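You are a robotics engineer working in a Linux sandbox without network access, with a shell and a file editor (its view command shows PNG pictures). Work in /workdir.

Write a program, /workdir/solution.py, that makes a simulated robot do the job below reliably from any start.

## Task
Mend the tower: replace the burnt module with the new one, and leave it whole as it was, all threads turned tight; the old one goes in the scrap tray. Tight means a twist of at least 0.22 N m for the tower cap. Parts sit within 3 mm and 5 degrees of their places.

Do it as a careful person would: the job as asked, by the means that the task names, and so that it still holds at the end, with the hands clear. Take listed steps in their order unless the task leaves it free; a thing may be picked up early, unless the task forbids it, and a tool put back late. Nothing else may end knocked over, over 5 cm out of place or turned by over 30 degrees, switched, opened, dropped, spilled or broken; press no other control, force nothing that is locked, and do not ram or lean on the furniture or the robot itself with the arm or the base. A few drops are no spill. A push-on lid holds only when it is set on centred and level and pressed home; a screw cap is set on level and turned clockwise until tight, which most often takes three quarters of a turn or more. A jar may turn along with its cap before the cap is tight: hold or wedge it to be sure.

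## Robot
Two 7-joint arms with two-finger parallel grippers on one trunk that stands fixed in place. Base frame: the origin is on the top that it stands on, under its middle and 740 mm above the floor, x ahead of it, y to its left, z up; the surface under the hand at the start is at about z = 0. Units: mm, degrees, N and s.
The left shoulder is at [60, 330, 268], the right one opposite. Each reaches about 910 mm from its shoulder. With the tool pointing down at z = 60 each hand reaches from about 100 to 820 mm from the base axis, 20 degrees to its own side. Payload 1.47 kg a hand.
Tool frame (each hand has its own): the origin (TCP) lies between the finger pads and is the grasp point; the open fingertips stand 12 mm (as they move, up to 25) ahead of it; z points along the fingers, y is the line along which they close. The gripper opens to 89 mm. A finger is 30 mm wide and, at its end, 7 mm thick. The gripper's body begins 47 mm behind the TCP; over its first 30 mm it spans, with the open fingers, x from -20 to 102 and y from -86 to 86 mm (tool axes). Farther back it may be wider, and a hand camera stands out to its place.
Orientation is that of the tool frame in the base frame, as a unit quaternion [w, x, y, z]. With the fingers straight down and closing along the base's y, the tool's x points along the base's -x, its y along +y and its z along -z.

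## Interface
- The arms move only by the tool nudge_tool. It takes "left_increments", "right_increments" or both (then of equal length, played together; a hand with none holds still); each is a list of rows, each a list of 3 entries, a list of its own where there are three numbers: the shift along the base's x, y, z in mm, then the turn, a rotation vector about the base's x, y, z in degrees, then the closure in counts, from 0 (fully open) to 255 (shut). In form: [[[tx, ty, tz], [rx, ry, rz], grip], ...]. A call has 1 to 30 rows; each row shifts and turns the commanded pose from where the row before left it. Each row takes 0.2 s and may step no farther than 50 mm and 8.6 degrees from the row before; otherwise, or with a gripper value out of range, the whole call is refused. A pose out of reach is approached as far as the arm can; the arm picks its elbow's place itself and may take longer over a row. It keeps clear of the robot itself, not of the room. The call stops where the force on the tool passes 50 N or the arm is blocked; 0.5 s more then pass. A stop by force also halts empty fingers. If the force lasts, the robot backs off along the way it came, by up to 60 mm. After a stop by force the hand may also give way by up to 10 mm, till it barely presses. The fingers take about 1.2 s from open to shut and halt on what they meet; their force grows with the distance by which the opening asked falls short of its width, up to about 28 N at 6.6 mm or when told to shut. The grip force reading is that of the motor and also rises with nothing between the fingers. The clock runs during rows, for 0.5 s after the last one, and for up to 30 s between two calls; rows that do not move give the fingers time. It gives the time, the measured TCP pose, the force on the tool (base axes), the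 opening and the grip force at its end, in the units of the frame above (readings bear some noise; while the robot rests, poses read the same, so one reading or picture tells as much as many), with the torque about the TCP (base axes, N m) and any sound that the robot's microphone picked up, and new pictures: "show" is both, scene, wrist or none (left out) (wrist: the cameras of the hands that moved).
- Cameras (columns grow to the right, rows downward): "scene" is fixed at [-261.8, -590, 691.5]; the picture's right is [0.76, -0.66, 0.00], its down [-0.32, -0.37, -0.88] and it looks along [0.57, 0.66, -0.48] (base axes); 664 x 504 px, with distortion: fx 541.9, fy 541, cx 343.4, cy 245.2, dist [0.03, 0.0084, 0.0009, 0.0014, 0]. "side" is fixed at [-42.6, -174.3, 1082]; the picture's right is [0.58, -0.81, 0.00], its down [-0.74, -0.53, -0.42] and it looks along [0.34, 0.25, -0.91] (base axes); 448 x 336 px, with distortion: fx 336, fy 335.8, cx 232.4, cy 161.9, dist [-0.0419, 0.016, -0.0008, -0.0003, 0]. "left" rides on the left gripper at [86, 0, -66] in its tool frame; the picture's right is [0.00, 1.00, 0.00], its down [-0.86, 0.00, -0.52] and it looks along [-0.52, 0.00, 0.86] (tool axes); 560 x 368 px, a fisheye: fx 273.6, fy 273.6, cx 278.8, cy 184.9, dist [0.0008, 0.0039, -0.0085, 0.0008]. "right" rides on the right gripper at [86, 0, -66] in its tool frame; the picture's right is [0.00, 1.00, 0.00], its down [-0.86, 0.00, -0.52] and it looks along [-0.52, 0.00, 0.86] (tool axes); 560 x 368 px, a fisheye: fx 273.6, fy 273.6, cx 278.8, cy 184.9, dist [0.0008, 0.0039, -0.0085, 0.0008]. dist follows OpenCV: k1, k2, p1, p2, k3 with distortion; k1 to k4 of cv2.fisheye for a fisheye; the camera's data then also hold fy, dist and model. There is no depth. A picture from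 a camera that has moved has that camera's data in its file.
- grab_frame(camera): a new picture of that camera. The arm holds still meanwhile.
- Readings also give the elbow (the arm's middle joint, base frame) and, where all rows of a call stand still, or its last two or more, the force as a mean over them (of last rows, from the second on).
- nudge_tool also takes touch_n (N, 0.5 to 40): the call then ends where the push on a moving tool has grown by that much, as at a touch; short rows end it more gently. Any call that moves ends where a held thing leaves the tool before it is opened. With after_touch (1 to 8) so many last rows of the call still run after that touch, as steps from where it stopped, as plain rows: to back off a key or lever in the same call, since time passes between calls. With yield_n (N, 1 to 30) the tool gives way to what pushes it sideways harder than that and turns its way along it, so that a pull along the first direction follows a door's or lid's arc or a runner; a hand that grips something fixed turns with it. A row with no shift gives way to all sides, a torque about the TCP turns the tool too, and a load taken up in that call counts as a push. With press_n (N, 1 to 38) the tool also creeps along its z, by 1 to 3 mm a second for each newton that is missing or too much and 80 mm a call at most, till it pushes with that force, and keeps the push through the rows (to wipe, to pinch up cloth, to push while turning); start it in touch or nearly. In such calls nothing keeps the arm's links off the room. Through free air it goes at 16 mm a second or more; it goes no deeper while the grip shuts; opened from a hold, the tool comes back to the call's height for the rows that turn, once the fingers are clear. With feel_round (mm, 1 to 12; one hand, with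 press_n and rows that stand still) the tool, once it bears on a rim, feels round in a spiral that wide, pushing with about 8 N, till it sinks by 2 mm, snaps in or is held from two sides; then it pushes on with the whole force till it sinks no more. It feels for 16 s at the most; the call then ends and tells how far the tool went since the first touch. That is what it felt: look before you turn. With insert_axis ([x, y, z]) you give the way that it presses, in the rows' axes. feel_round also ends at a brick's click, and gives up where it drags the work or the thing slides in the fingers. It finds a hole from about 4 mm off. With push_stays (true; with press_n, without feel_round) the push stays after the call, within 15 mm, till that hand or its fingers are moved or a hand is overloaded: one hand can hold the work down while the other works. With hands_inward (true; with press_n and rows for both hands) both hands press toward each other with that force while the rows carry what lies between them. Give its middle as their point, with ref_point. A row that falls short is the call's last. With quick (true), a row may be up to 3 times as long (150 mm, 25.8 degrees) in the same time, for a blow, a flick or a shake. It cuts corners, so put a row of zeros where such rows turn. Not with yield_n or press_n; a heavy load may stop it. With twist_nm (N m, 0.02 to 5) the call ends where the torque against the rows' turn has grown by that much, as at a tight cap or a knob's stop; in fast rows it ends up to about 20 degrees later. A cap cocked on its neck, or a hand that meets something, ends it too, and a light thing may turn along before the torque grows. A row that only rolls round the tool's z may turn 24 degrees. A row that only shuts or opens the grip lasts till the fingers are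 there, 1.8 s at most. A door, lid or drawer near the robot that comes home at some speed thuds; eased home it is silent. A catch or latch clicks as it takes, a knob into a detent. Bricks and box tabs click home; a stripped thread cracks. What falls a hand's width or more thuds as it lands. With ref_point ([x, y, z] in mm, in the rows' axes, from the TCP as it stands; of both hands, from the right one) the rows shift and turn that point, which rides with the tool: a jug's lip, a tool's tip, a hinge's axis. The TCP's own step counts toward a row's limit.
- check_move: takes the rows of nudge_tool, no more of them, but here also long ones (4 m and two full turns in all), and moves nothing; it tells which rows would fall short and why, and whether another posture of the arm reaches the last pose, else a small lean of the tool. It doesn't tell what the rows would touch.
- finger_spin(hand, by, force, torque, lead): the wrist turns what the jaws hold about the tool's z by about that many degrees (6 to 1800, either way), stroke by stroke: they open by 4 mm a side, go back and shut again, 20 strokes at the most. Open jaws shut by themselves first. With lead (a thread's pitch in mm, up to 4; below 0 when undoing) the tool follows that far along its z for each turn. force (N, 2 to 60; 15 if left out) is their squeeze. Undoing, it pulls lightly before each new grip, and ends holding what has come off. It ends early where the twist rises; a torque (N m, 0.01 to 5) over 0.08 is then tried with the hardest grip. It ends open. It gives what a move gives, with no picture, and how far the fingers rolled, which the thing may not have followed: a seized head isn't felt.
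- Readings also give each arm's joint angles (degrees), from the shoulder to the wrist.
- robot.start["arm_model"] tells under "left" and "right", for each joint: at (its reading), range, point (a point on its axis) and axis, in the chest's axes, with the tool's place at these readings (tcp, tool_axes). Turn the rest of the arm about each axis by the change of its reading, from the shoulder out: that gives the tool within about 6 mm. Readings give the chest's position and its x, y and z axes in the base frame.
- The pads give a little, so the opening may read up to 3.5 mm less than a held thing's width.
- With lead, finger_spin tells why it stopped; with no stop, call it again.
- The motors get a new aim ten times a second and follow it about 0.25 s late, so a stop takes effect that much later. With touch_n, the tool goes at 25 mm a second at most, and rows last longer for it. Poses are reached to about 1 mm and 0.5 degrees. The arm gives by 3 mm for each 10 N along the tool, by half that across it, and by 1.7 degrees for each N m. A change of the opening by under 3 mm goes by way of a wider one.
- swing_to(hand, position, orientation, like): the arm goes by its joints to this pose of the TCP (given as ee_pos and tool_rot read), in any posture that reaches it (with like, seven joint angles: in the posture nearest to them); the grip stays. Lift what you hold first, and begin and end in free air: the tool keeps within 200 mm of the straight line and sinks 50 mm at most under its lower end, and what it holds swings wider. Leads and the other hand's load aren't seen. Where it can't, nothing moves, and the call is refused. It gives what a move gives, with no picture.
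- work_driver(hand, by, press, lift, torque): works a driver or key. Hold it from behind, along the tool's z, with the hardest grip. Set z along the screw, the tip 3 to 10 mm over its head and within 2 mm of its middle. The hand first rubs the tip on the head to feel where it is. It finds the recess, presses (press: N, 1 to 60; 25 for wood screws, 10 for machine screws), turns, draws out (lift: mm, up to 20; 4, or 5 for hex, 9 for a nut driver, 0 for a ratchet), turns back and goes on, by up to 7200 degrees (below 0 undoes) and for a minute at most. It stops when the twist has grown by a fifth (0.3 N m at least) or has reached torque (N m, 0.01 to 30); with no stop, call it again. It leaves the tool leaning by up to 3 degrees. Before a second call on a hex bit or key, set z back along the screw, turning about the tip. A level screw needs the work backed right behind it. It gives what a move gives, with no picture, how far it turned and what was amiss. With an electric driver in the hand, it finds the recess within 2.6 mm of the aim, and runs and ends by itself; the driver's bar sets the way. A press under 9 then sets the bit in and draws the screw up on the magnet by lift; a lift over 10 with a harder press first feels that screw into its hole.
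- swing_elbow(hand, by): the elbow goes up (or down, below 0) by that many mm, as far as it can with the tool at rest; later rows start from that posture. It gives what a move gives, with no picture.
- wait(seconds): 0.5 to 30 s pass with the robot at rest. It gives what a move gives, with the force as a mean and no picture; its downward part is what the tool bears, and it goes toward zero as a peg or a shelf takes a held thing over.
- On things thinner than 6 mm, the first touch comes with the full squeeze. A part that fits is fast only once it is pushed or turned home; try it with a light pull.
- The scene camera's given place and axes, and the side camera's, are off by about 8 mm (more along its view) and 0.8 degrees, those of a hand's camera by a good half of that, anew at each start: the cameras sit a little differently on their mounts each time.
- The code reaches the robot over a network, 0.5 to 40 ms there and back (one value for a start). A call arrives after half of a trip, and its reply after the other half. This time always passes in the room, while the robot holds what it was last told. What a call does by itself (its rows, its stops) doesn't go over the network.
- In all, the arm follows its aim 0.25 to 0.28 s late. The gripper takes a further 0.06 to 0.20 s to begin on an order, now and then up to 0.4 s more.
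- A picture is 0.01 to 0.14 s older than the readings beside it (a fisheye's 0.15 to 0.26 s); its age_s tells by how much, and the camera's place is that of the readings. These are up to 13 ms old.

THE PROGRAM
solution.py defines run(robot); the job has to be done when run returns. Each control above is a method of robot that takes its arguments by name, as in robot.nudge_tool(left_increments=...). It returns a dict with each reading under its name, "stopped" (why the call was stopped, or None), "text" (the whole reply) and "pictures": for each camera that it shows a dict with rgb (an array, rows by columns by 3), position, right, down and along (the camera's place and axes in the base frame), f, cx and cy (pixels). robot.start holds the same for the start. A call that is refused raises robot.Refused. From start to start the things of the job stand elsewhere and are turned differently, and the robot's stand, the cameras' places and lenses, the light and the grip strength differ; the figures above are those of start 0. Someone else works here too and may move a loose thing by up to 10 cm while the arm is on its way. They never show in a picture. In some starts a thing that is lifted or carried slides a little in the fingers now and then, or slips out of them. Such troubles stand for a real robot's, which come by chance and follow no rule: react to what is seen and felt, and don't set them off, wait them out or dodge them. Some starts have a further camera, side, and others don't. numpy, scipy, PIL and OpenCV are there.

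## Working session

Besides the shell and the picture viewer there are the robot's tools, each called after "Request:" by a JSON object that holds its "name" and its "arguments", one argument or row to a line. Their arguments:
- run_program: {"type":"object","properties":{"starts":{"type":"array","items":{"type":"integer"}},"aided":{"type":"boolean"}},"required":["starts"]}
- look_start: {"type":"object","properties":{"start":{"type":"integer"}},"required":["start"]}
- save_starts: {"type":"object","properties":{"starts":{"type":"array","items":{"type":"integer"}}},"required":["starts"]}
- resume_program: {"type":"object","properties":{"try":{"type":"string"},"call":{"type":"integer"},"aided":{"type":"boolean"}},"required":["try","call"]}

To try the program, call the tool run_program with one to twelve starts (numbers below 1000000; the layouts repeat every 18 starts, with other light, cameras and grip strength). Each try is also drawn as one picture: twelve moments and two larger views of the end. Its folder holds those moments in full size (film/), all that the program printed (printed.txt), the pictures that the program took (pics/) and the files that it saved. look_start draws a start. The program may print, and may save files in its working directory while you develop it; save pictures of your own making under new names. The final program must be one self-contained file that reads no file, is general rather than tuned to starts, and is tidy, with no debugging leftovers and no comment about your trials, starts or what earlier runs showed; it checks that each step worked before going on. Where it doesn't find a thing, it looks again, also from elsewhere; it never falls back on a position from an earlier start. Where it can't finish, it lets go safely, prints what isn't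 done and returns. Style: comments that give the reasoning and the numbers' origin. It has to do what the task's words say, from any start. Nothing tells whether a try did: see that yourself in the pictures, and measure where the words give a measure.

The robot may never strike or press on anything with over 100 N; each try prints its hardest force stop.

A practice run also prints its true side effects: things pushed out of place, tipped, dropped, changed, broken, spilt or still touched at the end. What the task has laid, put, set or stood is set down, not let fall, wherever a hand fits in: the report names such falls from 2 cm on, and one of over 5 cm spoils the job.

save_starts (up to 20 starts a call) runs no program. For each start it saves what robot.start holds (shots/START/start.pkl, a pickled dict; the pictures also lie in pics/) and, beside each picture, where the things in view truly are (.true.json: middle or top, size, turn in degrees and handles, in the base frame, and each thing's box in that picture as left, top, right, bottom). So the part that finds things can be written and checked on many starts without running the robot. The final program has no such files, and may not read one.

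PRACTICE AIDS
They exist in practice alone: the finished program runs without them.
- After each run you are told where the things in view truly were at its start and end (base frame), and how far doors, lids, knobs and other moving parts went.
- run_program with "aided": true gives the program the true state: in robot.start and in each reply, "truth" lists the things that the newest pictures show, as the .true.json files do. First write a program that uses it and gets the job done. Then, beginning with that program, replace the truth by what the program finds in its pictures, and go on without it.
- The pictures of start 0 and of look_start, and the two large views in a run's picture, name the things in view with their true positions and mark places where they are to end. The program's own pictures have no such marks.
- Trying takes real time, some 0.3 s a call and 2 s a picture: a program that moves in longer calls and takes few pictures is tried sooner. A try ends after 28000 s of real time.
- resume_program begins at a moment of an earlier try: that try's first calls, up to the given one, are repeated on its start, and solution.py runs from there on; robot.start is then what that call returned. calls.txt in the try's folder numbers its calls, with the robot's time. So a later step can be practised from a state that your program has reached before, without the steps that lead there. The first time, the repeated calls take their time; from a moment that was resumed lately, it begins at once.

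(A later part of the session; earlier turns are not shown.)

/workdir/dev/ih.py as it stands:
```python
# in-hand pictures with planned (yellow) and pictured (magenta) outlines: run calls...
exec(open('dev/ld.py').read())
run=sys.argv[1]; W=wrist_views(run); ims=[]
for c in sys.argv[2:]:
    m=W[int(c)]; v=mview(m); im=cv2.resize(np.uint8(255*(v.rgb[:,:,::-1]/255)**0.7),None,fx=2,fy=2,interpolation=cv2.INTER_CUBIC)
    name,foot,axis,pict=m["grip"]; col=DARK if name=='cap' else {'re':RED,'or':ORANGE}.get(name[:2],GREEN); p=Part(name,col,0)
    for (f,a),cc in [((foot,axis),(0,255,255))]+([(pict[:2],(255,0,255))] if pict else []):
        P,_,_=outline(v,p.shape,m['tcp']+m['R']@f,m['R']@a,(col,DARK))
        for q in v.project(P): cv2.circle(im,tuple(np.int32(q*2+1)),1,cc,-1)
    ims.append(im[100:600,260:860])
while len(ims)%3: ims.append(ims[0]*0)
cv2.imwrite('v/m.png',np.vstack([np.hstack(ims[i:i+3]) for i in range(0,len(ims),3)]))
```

```bash
cd /workdir && cat src/e_arm.py
```

```text
# ------------------------------------------------------------------------------ the arms

SHUT, AJAR, OPEN = 255, 80, 38       # closures; the last two leave about 62 and 75 mm
LENS = np.array([86.0, 0.0, -66.0])  # the hand camera's stated place in the tool frame


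def hand_axes(heading, lean=0.0):
    """The tool's orientations for headings (where its camera looks), fingers leaning that way."""
    return turn(np.multiply.outer(heading, UP)) @ turn([0, 180 - lean, 0])


class Rig:
    """The robot and its latest readings."""

    def __init__(self, robot):
        self.robot, self.reading = robot, robot.start

    def call(self, control, **arguments):
        try:
            self.reading = getattr(self.robot, control)(**arguments)
        except self.robot.Refused as refusal:
            raise Retry(f"{control} was refused: {refusal}") from refusal
        return self.reading["stopped"]


class Arm(Chain):
    """One arm's readings, moves and camera."""

    def __init__(self, rig, side):
        super().__init__(rig.reading, side)
        self.rig, self.side = rig, side
        self.closure, self.grip = 0, None
        self.clear_height = 0.0  # where it is safe to move sideways from the present place
        self.mount = None        # the camera's error on its mount, once measured
        self.lens_axes = self.orientation.T @ View(rig.reading["pictures"][side]).axes

    def read(self, name):
        return np.array(self.rig.reading[f"{self.side}_{name}"], float)

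    @property
    def position(self):
        return self.read("ee_pos")

    @property
    def orientation(self):
        return Rotation.from_quat(np.roll(self.read("tool_rot"), -1)).as_matrix()

    @property
    def posture(self):
        return self.read("joint angles")

    @property
    def load(self):
        return self.grip.balls if self.grip else NO_BALLS

    def play(self, steps, **options):
        """Run steps of shift and turn; tells why they were stopped, or None."""
        rows = [[list(step[:3]), list(step[3:]), self.closure] for step in np.array(steps).tolist()]
        for first in range(0, len(rows), 30):
            increments = {f"{self.side}_increments": rows[first:first + 30]}
            stopped = self.rig.call("nudge_tool", **increments, **options)
            if stopped:
                return stopped
        return None

    def go(self, position, orientation=None, pace=20.0, **options):
        """Move in a line. Going by the difference to the readings cancels the arm's steady sag."""
        rotation = np.zeros(3) if orientation is None else turn_between(self.orientation, orientation)
        return self.play(steps_of(position - self.position, rotation, pace, 6.0), **options)

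    def settle(self, position, orientation, tolerance=0.3):
        """Move, then correct till the readings agree; friction swallows some small steps."""
        for _ in range(6):
            shift, rotation = position - self.position, turn_between(self.orientation, orientation)
            if max(*np.abs(shift) * [1, 1, 0.4], *np.abs(rotation) * 0.5) < tolerance:
                return
            if self.play(steps_of(shift, rotation, 15.0, 6.0) + [np.zeros(6)] * 2):
                raise Retry("the hand was stopped on its way")

    def lower(self, depth, beyond=0.0, touch=8.0):
        """Go down by feel, slowly round the depth at which a touch is expected (if beyond)."""
        slow = min(beyond, depth)
        steps = steps_of((slow - depth) * UP, np.zeros(3), 5.0, 1.0) if depth > slow else []
        if beyond:
            steps += steps_of(-(slow + beyond) * UP, np.zeros(3), 1.5, 1.0)
        return self.play(steps, touch_n=touch)

    def roll(self, degrees, lead=0.0, **options):
        """Turn the upright hand anticlockwise as seen from above; tells how far it got."""
        before, axis = self.orientation, -self.orientation[:, 2]
        self.play(steps_of(lead * degrees / 360 * UP, degrees * axis, 5.0, 20.0), **options)
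        short = (degrees - turn_between(before, self.orientation)[2]) * np.sign(degrees)
        return abs(degrees) - ((short + 20) % 360 - 20)

    def set_fingers(self, closure):
        if closure != self.closure:
            self.closure = closure
            self.play([np.zeros(6)])

    def holds_part(self):
        return 2 * RADIUS - 5 < self.read("opening") < 2 * RADIUS + 3  # the pads give by 3.5

    def twist(self, readings=1):
        """The torque against a clockwise turn. One reading has about 0.03 N m of noise."""
        torques = [self.read("wrist_torque")[2]]
        for _ in range(readings - 1):
            self.rig.call("wait", seconds=0.5)
            torques.append(self.read("wrist_torque")[2])
        return np.mean(torques)

    def rise(self):
        if self.position[2] < self.clear_height - 5:
            return self.go(at_height(self.position, self.clear_height), pace=10.0)
        return None

    def legs(self, positions, orientations):
        """The shifts and turns that lead through some poses, from where the tool is."""
        orientations = np.vstack([[self.orientation], orientations])
        return zip(np.diff(np.vstack([self.position, positions]), axis=0),
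                   turn_between(orientations[:-1], orientations[1:]))

    def can_follow(self, positions, orientations):
        """Ask the robot, which knows its body best, whether these poses are in reach in turn."""
        rows = [[shift.tolist(), rotation.tolist(), self.closure]
                for shift, rotation in self.legs(positions, orientations)]
        reply = self.rig.robot.check_move(**{f"{self.side}_increments": rows})
        return "fall short" not in reply["text"]

    def follow(self, postures):
        """Go gently, by rows, through closely spaced postures.

        Rows leave the elbow to the robot; where it strays, a swing on the spot brings it back.
        """
        for piece in np.array_split(postures, 1 + len(postures) // 8):
            if self.play([step for leg in self.legs(*self.forward(piece)[:2])
                          for step in steps_of(*leg, 16.0, 7.0)]):
                raise Retry("the arm was stopped on its way")
            actual, planned = self.balls(np.array([self.posture, piece[-1]]))
            stray = np.linalg.norm(actual - planned, axis=1).max()
            dbg('  follow', self.position.round(), 'stray', stray)
            if stray > 20 and not self.try_swing(piece[-1]) and stray > 45:
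                raise Retry("the robot refused the way")

    def swing(self, goal):
        """Go straight in joint angles, in pieces that keep within what swing_to allows."""
        postures = np.linspace(self.posture, goal, 3 + int(np.abs(goal - self.posture).max() / 2.5))
        tcp = self.forward(postures)[0]
        bulge = np.linalg.norm(tcp - np.linspace(tcp[0], tcp[-1], len(tcp)), axis=1).max()
        if bulge > 100 or tcp[:, 2].min() < min(tcp[0, 2], tcp[-1, 2]) - 25:
            self.swing(postures[len(postures) // 2])
            self.swing(goal)
        elif not self.try_swing(goal):
            self.follow(postures[1:])

    def try_swing(self, goal):
        (tcp,), (tool,) = self.forward(goal[None])[:2]
        quaternion = np.roll(Rotation.from_matrix(tool).as_quat(), 1)
        try:
            stopped = self.rig.call("swing_to", hand=self.side, position=tcp.tolist(),
                                    orientation=quaternion.tolist(), like=goal.tolist())
        except Retry:
            return False
        if stopped:
            raise Retry("the arm was stopped on its way")
        return True

    def view(self):
        """A picture from the hand at rest, placed by the tool's reading and the measured mount."""
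        self.rig.call("wait", seconds=0.7)  # the arm's lag and the picture's age
        view = View(self.rig.robot.grab_frame(camera=self.side)["pictures"][self.side])
        view.given = self.position + self.orientation @ LENS, self.orientation @ self.lens_axes
        view.remount(np.zeros(6) if self.mount is None else self.mount)
        return view


def steps_of(shift, rotation, longest, widest):
    count = int(np.ceil(max(np.linalg.norm(shift) / longest, np.linalg.norm(rotation) / widest, 1)))
    return [np.r_[shift, rotation] / count] * count


@dataclass
class Station:
    """A run of tool poses that one arm can follow, such as down to a part, and its postures."""
    arm: Arm
    positions: np.ndarray
    orientations: np.ndarray
    postures: np.ndarray
    cost: float

    @property
    def heading(self):
        return azimuth_of(self.orientations[0, :, 1]) - 90


class Pilot:
    """Chooses postures and routes that keep both arms clear of the room and of each other."""
    WEIGHTS = np.array([1, 1, 0.8, 1, 0.5, 0.5, 0.25])  # roughly how far each joint moves things
    LEAST_GAP, TRAVEL_GAP = 5.0, 22.0

    def __init__(self, arms, room):
        self.arms, self.room = arms, room
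        self.random = np.random.default_rng(0)
        self.latest, self.shunned = None, []  # stations; the shunned ones led to a setback

    def other(self, arm):
        return self.arms[arm is self.arms[0]]

    def fixtures(self, arm):
        """The parts of the robot that cannot get out of an arm's way."""
        other = self.other(arm)
        return np.vstack([balls_of(MAST), other.link_balls[other.link_of == 0], [*other.shoulder, 54]])

    def travel(self, a, b):
        return np.linalg.norm((a - b) * self.WEIGHTS, axis=-1)

    def gaps(self, arm, postures, load, ignored=(), obstacles=NO_BALLS):
        """Each posture's least distance to the room, the robot, the arm itself and the table."""
        balls = arm.balls(postures, load)
        link = np.r_[arm.link_of, np.full(balls.shape[1] - len(arm.link_of), 7)]
        # Fingertips and load are meant to come down to the table; all that is behind them is not.
        bulk = balls[:, np.r_[arm.link_of > 2, arm.hand_balls[:, 2] < -30, np.zeros(len(load), bool)]]
        # The robot picks its elbow's place itself, up to some 20 mm from where it is expected.
        padded = balls + np.outer((link == 3) | (link == 4), [0, 0, 0, 20])
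        return np.min([self.room.clearance(padded[:, link > 2], ignored),
                       gap_between(balls[:, link > 0], np.vstack([self.fixtures(arm), obstacles])),
                       gap_between(balls[:, link == 7], balls[:, link < 6]),
                       gap_between(balls[:, (link == 5) | (link == 6)], balls[:, link < 3]),
                       (bulk[..., 2] - bulk[..., 3]).min(1)], axis=0)

    def plan(self, arm, positions, orientations, costs=0.0, load=NO_BALLS, **surroundings):
        """The best of several runs of poses (arrays: run by pose) for an arm, or None."""
        run = np.arange(max(700, 6 * len(positions))) % len(positions)
        # Seven joints reach a pose in many ways: try from near the present posture and from afar.
        near = arm.posture + self.random.normal(0, 25, (len(run), 7))
        afar = self.random.uniform([-170, -80, -170, 40, -60, 40, -170],
                                   [170, 80, 170, 140, 60, 130, 170], (len(run), 7))
        postures = np.where(self.random.random((len(run), 1)) < 0.4, near, afar)
        history, worst = np.zeros((len(run), 0, 7)), np.tile([50.0, 40.0, 1.0], (len(run), 1))
        for step in range(positions.shape[1]):
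            postures, able = arm.solve(postures, positions[run, step], orientations[run, step],
                                       4 if step else 25)
            able &= arm.slack(postures) > 8
            if step:  # a leap means that a joint has gone round through its limit
                able &= np.abs(postures - history[:, -1]).max(1) < 60
            gaps = np.full(len(run), -1.0)
            if able.any():
                gaps[able] = self.gaps(arm, postures[able], load, **surroundings)
            worst = np.minimum(worst, np.c_[gaps, arm.slack(postures), arm.agility(postures)])
            keep = (gaps > self.LEAST_GAP) & (worst[:, 2] > 0.08)
            if not keep.any():
                return None
            history = np.hstack([history, postures[:, None]])[keep]
            run, postures, worst = run[keep], postures[keep], worst[keep]
        # Little room, a joint near its limit, an awkward posture, a low elbow and a long way cost.
        elbow = arm.forward(postures)[2][:, 3, 2]
        cost = ((np.array([30, 12, 0.2]) / worst).sum(1) + np.maximum(430 - elbow, 0) / 150
                + self.travel(history[:, 0], arm.posture) / (70 if arm.grip else 150)
                + np.broadcast_to(costs, len(positions))[run])
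        for station in self.shunned:
            cost += 1.5 * (station.arm is arm) * (self.travel(history[:, 0], station.postures[0]) < 20)
        best = np.argmin(cost)
        return Station(arm, positions[run[best]], orientations[run[best]], history[best], cost[best])

    def between(self, way, spacing=2.0):
        """Evenly spaced postures along a way, less its first."""
        return np.vstack([np.linspace(a, b, 2 + int(self.travel(a, b) / spacing))[1:]
                          for a, b in zip(way, way[1:])])

    def route(self, arm, goal, obstacles=NO_BALLS):
        """A clear way to a goal, as postures from the present one on."""
        ends = np.array([arm.posture, goal])
        end_tcps = arm.forward(ends)[0]
        end_gaps = self.gaps(arm, ends, arm.load, obstacles=obstacles)

        def leeway(postures):
            # Out of a tight place the gap has to grow; the fingers never tip much beyond level.
            tcp, tool = arm.forward(postures)[:2]
            opening_up = end_gaps - 3 + 0.1 * np.linalg.norm(tcp[:, None] - end_tcps, axis=2)
            need = np.minimum(self.TRAVEL_GAP, opening_up.min(1))
            return np.min([self.gaps(arm, postures, arm.load, obstacles=obstacles) - need,
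                           -30 - 100 * tool[:, 2, 2], tcp[:, 2] - min(70, *end_tcps[:, 2] - 5)], 0)

        way = arm.grip and self.level_route(arm, ends, leeway)
        if arm.grip and not way and arm.grip.patience:  # another posture at the goal may have one
            arm.grip.patience -= 1
            raise Retry("there is no level way to that place")
        return way or self.any_route(arm, ends, leeway)

    def level_route(self, arm, ends, leeway):
        """A way that carries a part upright, low and over the table, if there is one.

        A part that slips out on such a way does not fall far, nor off the table. The way is a
        cubic curve in place and heading, improved by pulling its two handles about at random.
        """
        share = np.linspace(0, 1, 25 + int(self.travel(*ends) / 4))[:, None]
        line = (1 - share) * ends[0] + share * ends[1]
        tcp, tool = arm.forward(line)[:2]
        ups = unit(np.einsum("nij,nj->ni", tool, (1 - share) * tool[0, 2] + share * tool[-1, 2]))
        tool = turn(unit(np.cross(ups, UP)) * [[angle(up, UP)] for up in ups]) @ tool
        margin = min(80, *self.room.inland(tcp[[0, -1]]) - 10)
        best = np.inf, np.zeros((2, 4)), None
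        for attempt in range(200):
            handles = best[1] + self.random.normal(0, self.random.uniform(2, 9) ** 2, (2, 4))
            bow = 3 * share * (1 - share) * ((1 - share) * handles[0] + share * handles[1])
            path = (1 - share) * tcp[0] + share * tcp[-1] + bow[:, :3]
            postures, able = arm.solve(line, path, turn(bow[:, 3:] * UP) @ tool, 6)
            leaps = np.abs(np.diff(postures, axis=0, prepend=ends[:1])).max(1)
            lack = -np.minimum([leeway(postures), 30 * (able - 1), arm.slack(postures) - 3,
                                15 - leaps, self.room.inland(path) - margin], 0).sum(0)
            strides = np.linalg.norm(np.diff(np.c_[path, bow[:, 3]], axis=0), axis=1)
            exposure = strides @ path[1:, 2] / 1000
            cost = exposure + 10 * lack.mean() + 100 * lack.any()
            if cost < best[0]:
                best = cost, handles, None if lack.any() else list(postures)
            if best[2] and attempt > 50:
                break
        dbg('level route', attempt, best[0], best[1].round().tolist(), bool(best[2]))
        return best[2]

    def any_route(self, arm, ends, leeway):
        """A way that goes straight in joint angles if that is clear, else round about."""
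        def advance(tree, target):
            """Grow a tree of ways toward a posture, stopping well short of what is in the way."""
            way = min(tree, key=lambda way: self.travel(way[-1], target))
            line = self.between([way[-1], target])
            clear = np.argmin(np.r_[leeway(line) > 0, False])
            if clear == len(line) or clear > 4:
                way = way + [line[-1 if clear == len(line) else clear * 2 // 3]]
                tree.append(way)
            return way

        # Two trees, one from each end, reach for random postures over the ends and for each other.
        tcp, tool = arm.forward(ends)[:2]
        lifted = np.vstack([arm.solve(ends, tcp + lift * UP, tool, 10)[0]
                            for lift in (60, 130, 220, 320)])
        trees = [[[ends[0]]], [[ends[1]]]]
        for attempt in range(400):
            side, blend = attempt % 2, self.random.random()
            target = (blend * self.random.choice(lifted) + (1 - blend) * self.random.choice(lifted)
                      + self.random.normal(0, self.random.uniform(0, min(10 + attempt, 70)), 7))
            target = [*ends, *lifted, target][min(attempt, 2 + len(lifted))]
            out = advance(trees[side], np.clip(target, arm.limits[0] + 5, arm.limits[1] - 5))
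            back = advance(trees[1 - side], out[-1])
            if np.allclose(out[-1], back[-1]):
                break
        else:
            raise Retry(f"the {arm.side} arm found no clear route")
        way, corners = (out + back[-2::-1])[::-1 if side else 1], [ends[0]]
        while len(way) > 1:  # cut all the corners that can be cut
            way = way[next(i for i in range(len(way) - 1, 0, -1)
                           if i == 1 or leeway(self.between([way[0], way[i]])).min() > 0):]
            corners.append(way[0])
        return corners

    def standing(self, arm):
        return arm.balls(arm.posture[None])[0]

    def drive(self, arm, goal):
        arm.clear_height = 0.0
        if self.travel(arm.posture, goal) < 0.5:
            return
        way = self.route(arm, goal, self.standing(self.other(arm)))
        if arm.grip:  # a swing is so fast that it would fling a slipping part
            arm.follow(self.between(way, 6.0))
        else:
            for posture in way[1:]:
                arm.swing(posture)

    def make_way(self, arm, needed, wanted):
        """Fold an idle arm away from the balls that the other one needs, or would like, to pass."""
        radius, bearing, height, heading = self.random.uniform(
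            [180, -180, 360, -90], [450, 180, 620, 90], (150, 4)).T
        positions = (at_height(arm.shoulder, 0) + radius[:, None] * toward(bearing)
                     + height[:, None] * UP)
        orientations = hand_axes(bearing + 180 + heading)
        outward = unit(arm.shoulder * [5, 1, 0])  # ahead and to its own side it is least in the way
        moving, rests = self.standing(arm)[np.sum(arm.link_of == 0):], []
        for balls, gap, cost in ((wanted, 110, 0), (wanted, 60, 1), (needed, 50, 3),
                                 (needed, 20, 7), (needed, 10, 10), (needed, 0, 17)):
            if gap_between(moving, balls) > min(gap + 10, 70):
                rests.append(Station(arm, None, None, [arm.posture], cost + 3))
                break
            rests.append(self.plan(arm, positions[:, None], orientations[:, None],
                                   cost + 1 - toward(bearing) @ outward, arm.load,
                                   obstacles=balls + [0, 0, 0, gap]))
        for rest in sorted(filter(None, rests), key=lambda rest: rest.cost)[:3]:
            with suppress(Retry):
                return self.drive(arm, rest.postures[0])
        raise Retry(f"the {arm.side} arm cannot get out of the way")

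    @staticmethod
    def swept(arm, postures, grain):
        """The balls of many postures, thinned out to the largest in each cube of some size."""
        balls = arm.balls(postures, arm.load).reshape(-1, 4)
        balls = balls[np.argsort(-balls[:, 3])]
        return balls[np.unique(balls[:, :3] // grain, axis=0, return_index=True)[1]]

    def arrive(self, station):
        """Bring an arm to the first pose of a station, with the other arm out of its way."""
        arm, other, self.latest = station.arm, self.other(station.arm), station
        needed = self.swept(arm, station.postures, 10)
        passed = np.vstack([arm.posture, self.between(self.route(arm, station.postures[0]), 15.0)])
        try:
            self.make_way(other, needed, np.vstack([needed, self.swept(arm, passed, 40)]))
        except Retry:  # this arm hems the other one in, so it has to step back first
            self.make_way(arm, self.standing(other), self.standing(other) + [0, 0, 0, 150])
            self.make_way(other, needed, needed)
        self.drive(arm, station.postures[0])
        arm.clear_height = station.positions[0, 2]
        if len(station.positions) > 1 and not arm.can_follow(station.positions, station.orientations):
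            raise Retry(f"the {arm.side} arm would fall short from this posture")

    def viewpoint(self, arm, point, aims, leans, judge, open_sight):
        """A station that has a point at one of the aims (tool frame); judge prices lens places."""
        headings = np.arange(0, 360, 15.0)
        orientations = np.vstack([hand_axes(headings, lean) for lean in leans])
        stations = []
        for rank, aim in enumerate(np.array(aims, float)):
            positions = point - orientations @ aim
            # Thin balls along the line of sight, up to 190 mm from the point, keep it open.
            lengths = np.arange(120, open_sight * np.linalg.norm(aim - LENS) - 190, 40)[:, None]
            sight = np.c_[LENS + lengths * unit(aim - LENS), np.full(len(lengths), 5)]
            stations.append(self.plan(arm, positions[:, None], orientations[:, None],
                                      rank + judge(positions + orientations @ LENS), sight))
            if stations[-1] and stations[-1].cost < rank + 3.5:  # the next cannot be much better
                break
        return cheapest(stations)


def cheapest(stations):
    return min(filter(None, stations), key=lambda station: station.cost, default=None)
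```

```bash
cd /workdir && python3 dev/ih.py runs/019_start11 348 350; cat dev/t12.py; grep -n "grip cap" runs/019_start11/log.txt | head -20
```

```text
# replay check_grip on in-hand pictures
exec(open('dev/ld.py').read())
for run in sys.argv[1:]:
    j=load_job(run); W=wrist_views(run); mounts={}; n=0
    for c,m in W.items():
        if not m['grip']: continue
        n+=1
        if n>24: break
        arm=j.arm=j.arms[m['side']=='right']; part=[p for p in j.parts if p.name==m['grip'][0]][0]
        arm.mount=mounts.setdefault(m['side'],m['mount'].copy()); g=Grip(part,*m['grip'][1:3]); arm.grip=Grip.planned(part,LEAN if g.lean>15 else 0)
        j.rig.reading={m['side']+'_ee_pos':m['tcp'],m['side']+'_tool_rot':np.roll(Rotation.from_matrix(m['R']).as_quat(),1),m['side']+'_opening':49}
        arm.view=lambda: mview(dict(m,mount=arm.mount)); print(c,m['side'][0],end=' '); t=time.time(); j.has_slid(arm.view())
    print(time.time()-t)
59:[98 174s] grip cap drop 1.94 tip 3.49 share 0.27 open 48.7 
69:[108 190s] grip cap drop 1.98 tip 3.32 share 0.66 open 48.7 
260:[336 565s] grip cap drop 0.28 tip 3.07 share 0.64 open 50.0 
272:[348 587s] grip cap drop 62.1 tip 9.18 share 0.34 open 50.0 SLID
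274:[350 589s] grip cap drop 6.78 tip 8.53 share 0.52 open 50.0 SLID
284:[359 604s] grip cap drop 0.0 tip 0.0 share 0.0 open 50.0 
291:[364 614s] grip cap drop 0.0 tip 0.0 share 0.0 open 50.0 
299:[371 626s] grip cap drop -5.32 tip 0.79 share 0.0 open 50.0 
306:[376 636s] grip cap drop 0.0 tip 0.0 share 0.0 open 50.0 
314:[383 648s] grip cap drop 0.0 tip 0.0 share 0.0 open 50.0 
321:[388 658s] grip cap drop 0.0 tip 0.0 share 0.0 open 50.0 
331:[397 673s] grip cap drop 0.0 tip 0.0 share 0.0 open 50.0 
338:[402 683s] grip cap drop 0.0 tip 0.0 share 0.0 open 50.0 
351:[414 703s] grip cap drop -5.62 tip 0.83 share 0.0 open 50.0 
358:[419 714s] grip cap drop 0.0 tip 0.0 share 0.0 open 50.0 
369:[429 735s] grip cap drop 0.0 tip 0.0 share 0.0 open 50.0 
376:[434 745s] grip cap drop 0.0 tip 0.0 share 0.0 open 50.0 
384:[441 762s] grip cap drop 0.0 tip 0.0 share 0.0 open 50.0 
391:[446 772s] grip cap drop 0.0 tip 0.0 share 0.0 open 50.0 
401:[455 792s] grip cap drop 0.0 tip 0.0 share 0.0 open 50.0 
```

View /workdir/v/m.png

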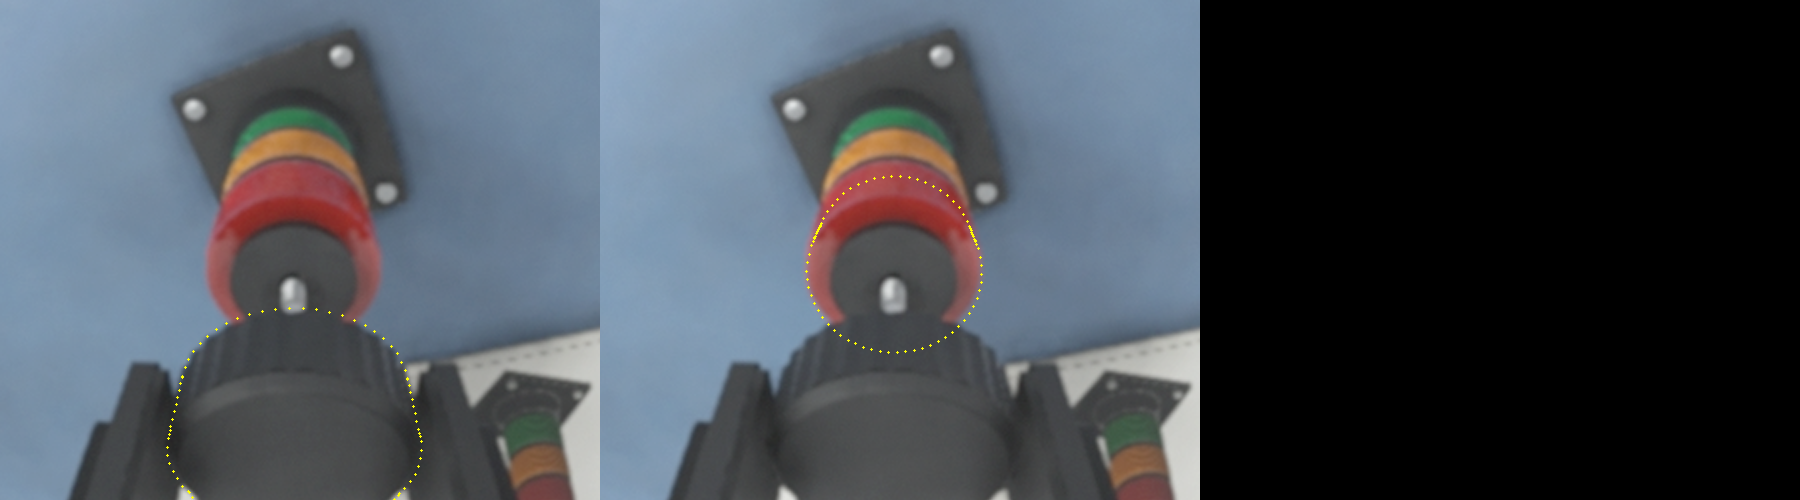

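```bash
cd /workdir && cat dev/ld.py dev/ih.py; ls runs | tail -60; grep -h "SLID" runs/01[5-9]*/log.txt | head -40
```

```text
import glob,pickle,sys,json,time
for _f in sorted(glob.glob('/workdir/src/*.py')): exec(compile(open(_f).read(),_f,'exec'))
np.set_printoptions(suppress=True,precision=2,linewidth=200)
def start(s): return pickle.load(open(f'/workdir/shots/{s}/start.pkl','rb'))
def truth(s):
    T={}
    for k in (s,s%18,s%18+18):
      for f in glob.glob(f'/workdir/shots/{k}/pics/*.true.json'):
        for t in json.load(open(f))['things']: T[t['name']]=t
    if 'scrap tray' not in T: T['scrap tray']=dict(centre=T['scrap']['top'],yaw=T['scrap']['yaw'])
    return T
def dbg(*a): print(*[round(float(x),2) if isinstance(x,(float,np.floating)) else x for x in a])
def pic(f):
    p=json.load(open(f.replace('.png','.json'))); p=p.get('camera',p) if isinstance(p.get('camera'),dict) else p; p['rgb']=cv2.imread(f)[:,:,::-1]; return p
PAL=np.uint8([[255,255,255],[200,120,60],[0,0,0],[0,200,0],[0,160,255],[0,0,255]])
def wrist_views(run):
    out=[]; fs=sorted(f for f in glob.glob(f'{run}/pics/*.png') if ('left' in f or 'right' in f) and '/000_' not in f)
    with open(f'{run}/views.pkl','rb') as h:
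        while True:
            try: out.append(pickle.load(h))
            except EOFError: break
    fs=fs[len(fs)-len(out):]
    D={}
    for m,f in zip(out,fs): m["file"]=f; D[m["call"]]=m
    return D
def mview(m):
    v=View(pic(m['file'])); v.given=m['given']; v.remount(np.zeros(6) if m['mount'] is None else m['mount']); return v
class Fake:
    class Refused(Exception): pass
def load_job(run,state=None,final=True):
    fs=sorted(glob.glob(f'{run}/state_*'),key=lambda f:int(f.split('_')[-2]))
    st=pickle.load(open(fs[-1 if state is None else state],'rb')); r=Fake(); r.start=st['start']; j=Job(r)
    for p, d in zip(j.parts, st['parts']): p.__dict__.update(d)
    for p, d in zip(j.arms, st['arms']): p.__dict__.update(d)
    j.room.__dict__.update(st['room'])
    if final:
        R=pickle.load(open(f'{run}/room.pkl','rb')); R['unseen']=np.unpackbits(R['unseen']).reshape(j.room.unseen.shape)>0; j.room.__dict__.update(R)
    return j
def room_image(room,k=2):
    room.update()
    h=(room.field<=0).sum(2)*8; im=cv2.cvtColor(np.uint8(np.clip(cv2.resize(h.astype(np.float32),None,fx=2,fy=2,interpolation=0),0,255)),cv2.COLOR_GRAY2BGR); im[room.bare,0]=200
    cv2.drawContours(im,cv2.findContours(np.uint8(room.explained),cv2.RETR_LIST,1)[0],-1,(0,0,255))
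    return cv2.resize(im[::-1,::-1],None,fx=k,fy=k,interpolation=0)
def load_retry(f):
    st=pickle.load(open(f,'rb')); r=Fake(); r.start=st['start']; j=Job(r)
    for p, d in zip(j.parts, st['parts']): p.__dict__.update(d)
    for p, d in zip(j.arms, st['arms']): p.__dict__.update(d)
    j.room.__dict__.update(st['room']); j.rig.reading=st['reading']; j.arm=j.arms[st['arm']]; j.looks=st['looks']
    if st['grip']: j.arm.grip=Grip(j.parts[st['grip'][0]],*st['grip'][1:])
    if st['latest']: j.pilot.latest=Station(j.arms[st['latest'][0]],*st['latest'][1:])
    j.last_route=st['route']; j.refused=st.get('refused')
    return j
def fake_moves(j):
    """swings only change the readings"""
    j.rig.reading=dict(j.rig.reading)
    def swing(self,goal):
        tcp,tool=self.forward(goal[None])[:2]; r=self.rig.reading
        r[self.side+'_joint angles']=goal; r[self.side+'_ee_pos']=tcp[0]; r[self.side+'_tool_rot']=np.roll(Rotation.from_matrix(tool[0]).as_quat(),1); j.swings=getattr(j,'swings',0)+1
    Arm.swing=swing; Arm.can_follow=lambda *a:True
def why(j,arm,q,load=NO_BALLS,ignored=()):
    p=j.pilot; postures=np.atleast_2d(q); balls = arm.balls(postures, load)
    link = np.r_[arm.link_of, np.full(balls.shape[1] - len(arm.link_of), 7)]
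    padded = balls + np.outer((link == 3) | (link == 4), [0, 0, 0, 20])
    return np.c_[p.room.clearance(padded[:, link > 2], ignored), gap_between(balls[:, link > 1], p.fixtures(arm)), gap_between(balls[:, link > 1], p.standing(p.other(arm))),
       gap_between(balls[:, link == 7], balls[:, link < 6]), gap_between(balls[:, (link == 5) | (link == 6)], balls[:, link < 3]), arm.forward(postures)[1][:,2,2]*100, arm.forward(postures)[0]].round()
# in-hand pictures with planned (yellow) and pictured (magenta) outlines: run calls...
exec(open('dev/ld.py').read())
run=sys.argv[1]; W=wrist_views(run); ims=[]
for c in sys.argv[2:]:
    m=W[int(c)]; v=mview(m); im=cv2.resize(np.uint8(255*(v.rgb[:,:,::-1]/255)**0.7),None,fx=2,fy=2,interpolation=cv2.INTER_CUBIC)
    name,foot,axis,pict=m["grip"]; col=DARK if name=='cap' else {'re':RED,'or':ORANGE}.get(name[:2],GREEN); p=Part(name,col,0)
    for (f,a),cc in [((foot,axis),(0,255,255))]+([(pict[:2],(255,0,255))] if pict else []):
        P,_,_=outline(v,p.shape,m['tcp']+m['R']@f,m['R']@a,(col,DARK))
        for q in v.project(P): cv2.circle(im,tuple(np.int32(q*2+1)),1,cc,-1)
    ims.append(im[100:600,260:860])
while len(ims)%3: ims.append(ims[0]*0)
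cv2.imwrite('v/m.png',np.vstack([np.hstack(ims[i:i+3]) for i in range(0,len(ims),3)]))
002_start13
004_start3
005_start3
006_start3
007_start3
008_start3
009_start0
009_start23
009_start24
011_start3
012_start13
012_start3
012_start7
012_start8
013_start13
013_start7
014_start13
014_start7
015_start13
015_start7
016_start7
017_start0
017_start1
017_start13
017_start2
017_start3
017_start8
018_start13
018_start3
018_start4
018_start5
018_start6
018_start9
019_start10
019_start11
019_start12
019_start14
019_start15
019_start16
019_start17
019_start5
[223 338s] SLID 2.08
[248 372s] SLID 2.29
[105 187s] SLID 2.42
[192 325s] SLID 2.25
[220 362s] SLID 2.22
[250 403s] SLID 1.93
[278 441s] SLID 2.51
[152 263s] grip burnt module shift [-7.35 -0.38 10.66] tip 4.19 share 0.46 open 50.2 SLID
[158 273s] grip burnt module shift [  6.5   -0.34 -11.26] tip 5.46 share 0.56 open 50.2 SLID
[196 340s] grip burnt module drop 5.92 tip 5.27 share 0.39 open 49.5 SLID
[204 352s] grip burnt module drop -5.11 tip 6.32 share 0.44 open 49.5 SLID
[348 587s] grip cap drop 62.1 tip 9.18 share 0.34 open 50.0 SLID
[350 589s] grip cap drop 6.78 tip 8.53 share 0.52 open 50.0 SLID
```

```bash
cd /workdir && cat dev/ed.py build.sh && cat src/c_body.py src/d_room.py && grep -h " grip .* drop" runs/01[89]*/log.txt | awk '{for(i=1;i<=NF;i++) if($i=="share") s=$(i+1); print $4, s}' | sort | awk '{a[$1]=a[$1]" "$2} END{for(k in a) print k, a[k]}' | cut -c1-700
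```

```text
def sub(f,old,new,n=1):
    p='/workdir/src/'+f; s=open(p).read()
    assert s.count(old)>=1,('missing',old[:80]); assert n==0 or s.count(old)==n,('count',s.count(old),old[:80])
    open(p,'w').write(s.replace(old,new))
def span(f,a,b,new):
    p='/workdir/src/'+f; s=open(p).read(); assert s.count(a)==1,(s.count(a),a); i=s.index(a); j=s.index(b,i+1) if b else len(s)
    open(p,'w').write(s[:i]+new+s[j:])
#!/bin/bash
# build.sh dev [extra] | final
cd /workdir
if [ "$1" = dev ]; then cat src/*.py dev/dbg.py $2 > solution.py
else cat src/*.py | grep -v "dbg(" > solution.py; fi
python3 -m py_compile solution.py && wc -l solution.py

# ------------------------------------------------------------------------------ the robot's body

# Rods with round ends (one end, other end, radius) that cover the robot's outline in pictures.
# LINKS are those of the left arm at zero angles, from its shoulder; the right arm mirrors them.
LINKS = [[((0, 0, -235), (0, 0, -60), 50), ((-50, 0, -240), (-85, 0, -240), 27)],
         [((0, 20, -10), (0, 20, -10), 54)],
         [((0, -65, -5), (0, -65, 130), 52), ((0, -65, 130), (0, 0, 130), 50)],
         [((0, 0, 165), (0, 0, 240), 48), ((53, -35, 293), (53, 20, 293), 48)],
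         [((53, 66, 293), (-25, 66, 370), 44), ((-25, 33, 370), (-25, 0, 370), 45)],
         [((-25, 0, 400), (-25, 0, 480), 42), ((-25, 10, 500), (-25, 65, 560), 30),
          ((-25, 65, 560), (-25, 55, 635), 34)],
         [((-25, -10, 635), (-101, -10, 635), 48), ((-101, 0, 660), (-101, 0, 735), 47)]]
HAND = [((0, 0, -125), (0, 0, -90), 41), ((0, -25, -68), (0, 25, -68), 22),    # body, palm
        ((95, 0, -84), (95, 0, -84), 24), ((80, 0, -102), (45, 0, -130), 12),  # camera, strut
        ((-38, 0, -90), (-38, 0, -120), 25)]                                   # box opposite
HAND += [rod for y in (-1, 1) for rod in (                     # fingers, opened to about 75 mm
    ((0, 64 * y, -58), (0, 45 * y, -85), 18), ((0, 58 * y, -42), (0, 48 * y, -22), 16),
    ((-7, 41 * y, -8), (-7, 41 * y, 12), 8), ((7, 41 * y, -8), (7, 41 * y, 12), 8))]
MAST = [((0, 0, 10), (0, 0, 55), 52), ((30, 0, 100), (-80, 0, 100), 36),
        ((-7, 0, 130), (-185, 0, 800), 20), ((-140, -35, 815), (-140, 35, 815), 45)]
LEVER = 300.0  # mm that count as one radian; with it the sums below follow the robot's own moves


def balls_of(rods):
    """Rows of x, y, z, radius that stand closely enough to fill the rods."""
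    return np.array([(*centre, radius) for a, b, radius in rods for centre in np.linspace(
        a, b, 1 + int(np.ceil(np.linalg.norm(np.subtract(a, b)) / radius)))])


def gap_between(balls, others):
    """The least gap for each posture; the others are given per posture, or once for all."""
    a, b = np.float32(balls), np.swapaxes(np.float32(others), -1, -2)
    square = ((a[..., :3] ** 2).sum(-1, keepdims=True) - 2 * a[..., :3] @ b[..., :3, :]
              + (b[..., :3, :] ** 2).sum(-2, keepdims=True))
    return (np.sqrt(np.abs(square)) - a[..., 3:] - b[..., 3:, :]).min((-1, -2))


class Chain:
    """The geometry of one arm. Postures are rows of seven joint angles, many at a time."""

    def __init__(self, start, side):
        model = start["arm_model"][side]
        self.limits = np.array(model["range"], float).T
        # swing_to refuses to flip the wrist over, so the fifth and sixth joints keep to one side.
        self.limits[:, 4], self.limits[0, 5] = (-120, 120), 10
        self.points = np.array(model["point"]) + start["chest position"]
        self.axes = unit(np.array(model["axis"], float))
        self.tcp = np.array(model["tcp"]) + start["chest position"]
        self.tool = Rotation.from_matrix(np.transpose(model["tool_axes"])).as_matrix()
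        # The model is given at the start's angles; turning those back restates it at zero.
        at_zero = self.forward(-np.array([model["at"]]))
        self.tcp, self.tool, self.points, self.axes, _ = (value[0] for value in at_zero)
        self.shoulder = self.points[0]
        links = [balls_of(rods) * [1, 1 if side == "left" else -1, 1, 1] for rods in LINKS]
        self.link_balls = np.vstack(links) + [*self.shoulder, 0]
        self.link_of = np.repeat(np.arange(7), [len(link) for link in links])
        self.hand_balls = balls_of(HAND)

    def forward(self, postures):
        """TCP, tool axes, and each joint's point, axis and the turn of the link after it."""
        turned, shift = np.tile(np.eye(3), (len(postures), 1, 1)), np.zeros((len(postures), 3))
        points, axes, turns = [], [], []
        for point, axis, angles in zip(self.points, self.axes, postures.T):
            points.append(turned @ point + shift)
            axes.append(turned @ axis)
            turned = turned @ turn(angles[:, None] * axis)
            turns.append(turned)
            shift = points[-1] - turned @ point
        return (turned @ self.tcp + shift, turned @ self.tool,
                np.stack(points, 1), np.stack(axes, 1), np.stack(turns, 1))

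    def jacobian(self, postures):
        tcp, tool, points, axes, _ = self.forward(postures)
        rows = np.concatenate([np.cross(axes, tcp[:, None] - points) / LEVER, axes], 2)
        return tcp, tool, np.swapaxes(rows, 1, 2)

    def solve(self, postures, position, orientation, rounds):
        """Go toward poses with the least joint motion, as the robot does; also tells who arrived."""
        for _ in range(rounds):
            tcp, tool, jacobian = self.jacobian(postures)
            error = np.hstack([(position - tcp) / LEVER, np.radians(turn_between(tool, orientation))])
            normal = jacobian @ np.swapaxes(jacobian, 1, 2) + 1e-3 * np.eye(6)
            step = np.degrees((jacobian * np.linalg.solve(normal, error[..., None])).sum(1))
            step /= np.maximum(1, np.abs(step).max(1, keepdims=True) / 25)
            postures = (postures + step + 180) % 360 - 180
        return postures, np.linalg.norm(error, axis=1) * LEVER < 1

    def slack(self, postures):
        """Degrees to the nearest joint limit."""
        return np.minimum(postures - self.limits[0], self.limits[1] - postures).min(1)

    def agility(self, postures):
        """Near zero where the arm is stretched or folded so that it cannot go some way."""
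        return np.linalg.svd(self.jacobian(postures)[2], compute_uv=False)[:, -1]

    def balls(self, postures, load=NO_BALLS):
        """The balls that cover the arm: links first, then the hand and what it holds."""
        tcp, tool, points, _, turns = self.forward(postures)
        joint, moves = self.link_of - 1, self.link_of[:, None] > 0
        links, hand = self.link_balls, np.vstack([self.hand_balls, load])
        moved = np.einsum("nbij,bj->nbi", turns[:, joint], links[:, :3] - self.points[joint])
        centres = np.hstack([np.where(moves, moved + points[:, joint], links[:, :3]),
                             tcp[:, None] + hand[:, :3] @ np.swapaxes(tool, 1, 2)])
        return np.dstack([centres, np.tile(np.r_[links[:, 3], hand[:, 3]], (len(postures), 1))])

# ------------------------------------------------------------------------------ the room

class Room:
    """What stands in the arms' way: the job's own things, and whatever else hides the table.

    Space is free where a camera has seen the table through it. The rest counts as taken, near
    floor that was never seen bare and up to TALLEST (the leaflet, at 265, is the tallest thing).
    """
    STEP, TALLEST, CEILING = 2 * CELL, 290, 400

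    def __init__(self, parts, inside):
        self.parts, self.tower, self.tray, self.tray_yaw = parts, None, None, 0.0
        self.inside = inside  # points known to lie between the walls
        self.bare = np.zeros(FLOOR.shape[:2], bool)
        self.explained = np.zeros_like(self.bare)
        self.voxels = np.float32(
            FLOOR[::2, ::2, None] + np.arange(0, self.CEILING, self.STEP)[:, None] * UP)
        self.unseen = self.voxels[..., 2] <= self.TALLEST
        self.field = self.taken = self.top = None

    def take_in(self, view):
        # A margin round all that is not table allows for 2.5 times the camera's stated error.
        width = 2 * int(np.radians(1.0 if view.fisheye else 2.0) * view.focal[0]) + 1
        table = cv2.morphologyEx(np.uint8(view.labels == TABLE), cv2.MORPH_CLOSE, np.ones((3, 3)))
        table = cv2.erode(table, np.ones((width, width))) > 0
        self.bare |= view.read(table, view.project(FLOOR), False)
        self.unseen[self.unseen.copy()] = ~view.read(
            table, view.project(self.voxels[self.unseen]), False)
        self.field = None

    def explain(self, point, radius):
        """Floor that a known thing covers, with its rim of doubt, is no sign of another thing."""
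        self.explained |= flat_distance(FLOOR, point) < radius + 20

    def update(self):
        """Work out the distance from each voxel to what is taken, and to the walls."""
        if self.field is not None:
            return
        pieces, count = ndimage.label(self.bare | self.explained)
        table = pieces == 1 + np.argmax(ndimage.sum(self.bare, pieces, np.arange(count) + 1))
        self.top = self.depth_in_hull(np.argwhere(table & self.bare))
        foreign = ndimage.binary_opening(~table, np.ones((5, 5)))
        # Within the table's outline that is a thing. The leaflet's board overhangs by 60 mm.
        near = foreign | (ndimage.distance_transform_edt(~foreign | (self.top < 30)) * CELL < 60)
        self.taken = self.unseen & near[::2, ::2, None]
        for level in range(1, self.taken.shape[2]):  # nothing floats, or overhangs beyond 45 deg
            self.taken[..., level] &= ndimage.binary_dilation(self.taken[..., level - 1])
        # The walls cannot be seen in depth, but they lie outside the hull of all that is known.
        walls = self.depth_in_hull(np.vstack([np.argwhere(table), self.cell_of(self.inside).T]))
        self.field = np.minimum(ndimage.distance_transform_edt(~self.taken) * self.STEP,
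                                walls[::2, ::2, None])

    @staticmethod
    def depth_in_hull(cells):
        """How far each cell of the map lies inside the convex hull of some cells."""
        corners = cv2.convexHull(np.int32(cells[:, ::-1]))
        hull = cv2.fillConvexPoly(np.zeros(FLOOR.shape[:2], np.uint8), corners, 1)
        return ndimage.distance_transform_edt(hull) * CELL

    @staticmethod
    def cell_of(points):
        cells = np.rint((points[..., :2] - FLOOR[0, 0, :2]) / CELL).astype(int)
        return np.moveaxis(np.clip(cells, 0, np.array(FLOOR.shape[:2]) - 1), -1, 0)

    def openness(self, point):
        """The distance from a point to the nearest space that counts as taken."""
        self.update()
        return self.field[tuple(np.rint((point - FLOOR[0, 0]) / self.STEP).astype(int))]

    def inland(self, points):
        """How far points lie from the table's edge, as far as the table has been seen."""
        self.update()
        return self.top[tuple(self.cell_of(points))]

    def in_tray(self, point):
        return self.tray is not None and box_distance(point - self.tray, self.tray_yaw) < -10

    def floor_at(self, point):
        return TRAY_FLOOR * self.in_tray(point)

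    def prospects(self, point, lenses):
        """How much of the taken space near a point each camera place might show to be free.

        Only steep rays that end on bare table count; flatter ones are mostly cut off on the way.
        """
        self.update()
        voxels = self.voxels[self.taken & (flat_distance(self.voxels[:, :, :1], point) < 160)][::3]
        rays = unit(voxels - lenses[:, None])
        ends = voxels - rays * voxels[:, 2:] / np.minimum(rays[..., 2:], -0.1)
        return np.sum((rays[..., 2] < -0.8) & self.bare[tuple(self.cell_of(ends))], axis=1)

    def posts(self, ignored):
        """The known things as upright cylinders: middle, radius, height."""
        posts = [(part.centre, RADIUS + 2, part.top) for part in self.parts
                 if part.place not in ("hand", "lost", *ignored) and part not in ignored]
        if self.tower is not None and "rod" not in ignored:
            posts += [(self.tower, 4, ROD_TOP), (self.tower, RADIUS + 2, LOWEST_SEAT + 5),
                      (self.tower, PLATE_RADIUS, PLATE_HEIGHT)]
        return posts

    def clearance(self, balls, ignored=()):
        """The least distance, for each posture, from its balls to the things in the room."""
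        self.update()
        centres, radii = balls[..., :3], balls[..., 3]
        index = np.moveaxis((centres - FLOOR[0, 0]) / self.STEP, -1, 0)
        distance = ndimage.map_coordinates(self.field, index, order=1, mode="nearest")
        walls = [(flat_distance(centres, middle) - radius, height)
                 for middle, radius, height in self.posts(ignored)]
        if self.tray is not None:
            walls.append((np.abs(box_distance(centres - self.tray, self.tray_yaw)), TRAY_SIZE[2]))
        for beside, height in walls:
            distance = np.minimum(distance, np.hypot(np.maximum(beside, 0),
                                                     np.maximum(centres[..., 2] - height, 0)))
        return (distance - radii).min(-1)
orange  0.48 0.51 0.61 0.61 0.62 0.62 0.62 0.64 0.64 0.64 0.64 0.65 0.65 0.65 0.65 0.66 0.66 0.66 0.66 0.67 0.67 0.67 0.67 0.67 0.67 0.68 0.68 0.68 0.68 0.69 0.69 0.69 0.69 0.69 0.69 0.69 0.7 0.7 0.7 0.7 0.71 0.71 0.71 0.72 0.72 0.72 0.72 0.72 0.72 0.73 0.75 0.75 0.75 0.75 0.76 0.77 0.77 0.78 0.78 0.78
cap  0.0 0.0 0.0 0.0 0.0 0.0 0.0 0.0 0.0 0.0 0.0 0.0 0.0 0.0 0.0 0.0 0.0 0.0 0.0 0.0 0.0 0.0 0.0 0.0 0.0 0.0 0.0 0.0 0.0 0.0 0.0 0.0 0.0 0.0 0.0 0.0 0.0 0.0 0.0 0.0 0.0 0.0 0.27 0.34 0.36 0.39 0.4 0.4 0.42 0.43 0.44 0.45 0.46 0.48 0.49 0.49 0.5 0.5 0.52 0.52 0.52 0.53 0.54 0.54 0.54 0.55 0.55 0.55 0.55 0.55 0.55 0.56 0.57 0.57 0.57 0.59 0.6 0.6 0.6 0.62 0.62 0.63 0.64 0.64 0.65 0.66 0.66 0.66 0.66 0.66 0.66 0.67 0.67 0.67 0.68 0.68 0.68 0.69
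new  0.44 0.46 0.48 0.5 0.52 0.55 0.55 0.55 0.58 0.59 0.61 0.61 0.61 0.62 0.62 0.62 0.63 0.63 0.63 0.63 0.65 0.65 0.66 0.66 0.66 0.66 0.68 0.7
red  0.5 0.5 0.51 0.51 0.53 0.53 0.54 0.55 0.56 0.56 0.56 0.56 0.56 0.56 0.57 0.57 0.57 0.58 0.58 0.59 0.59 0.6 0.61 0.61 0.61 0.63 0.63 0.63 0.63 0.64 0.64 0.64 0.64 0.65 0.65 0.65 0.65 0.65 0.65 0.65 0.65 0.66 0.66 0.66 0.66 0.66 0.67 0.67 0.67 0.67 0.67 0.67 0.68 0.68 0.69 0.69 0.7 0.7 0.72
burnt  0.38 0.39 0.4 0.41 0.44 0.44 0.44 0.44 0.45 0.45 0.45 0.45 0.46 0.46 0.47 0.48 0.5 0.5 0.52 0.52 0.53 0.53 0.54 0.54 0.56 0.56 0.56 0.57 0.57 0.58
```

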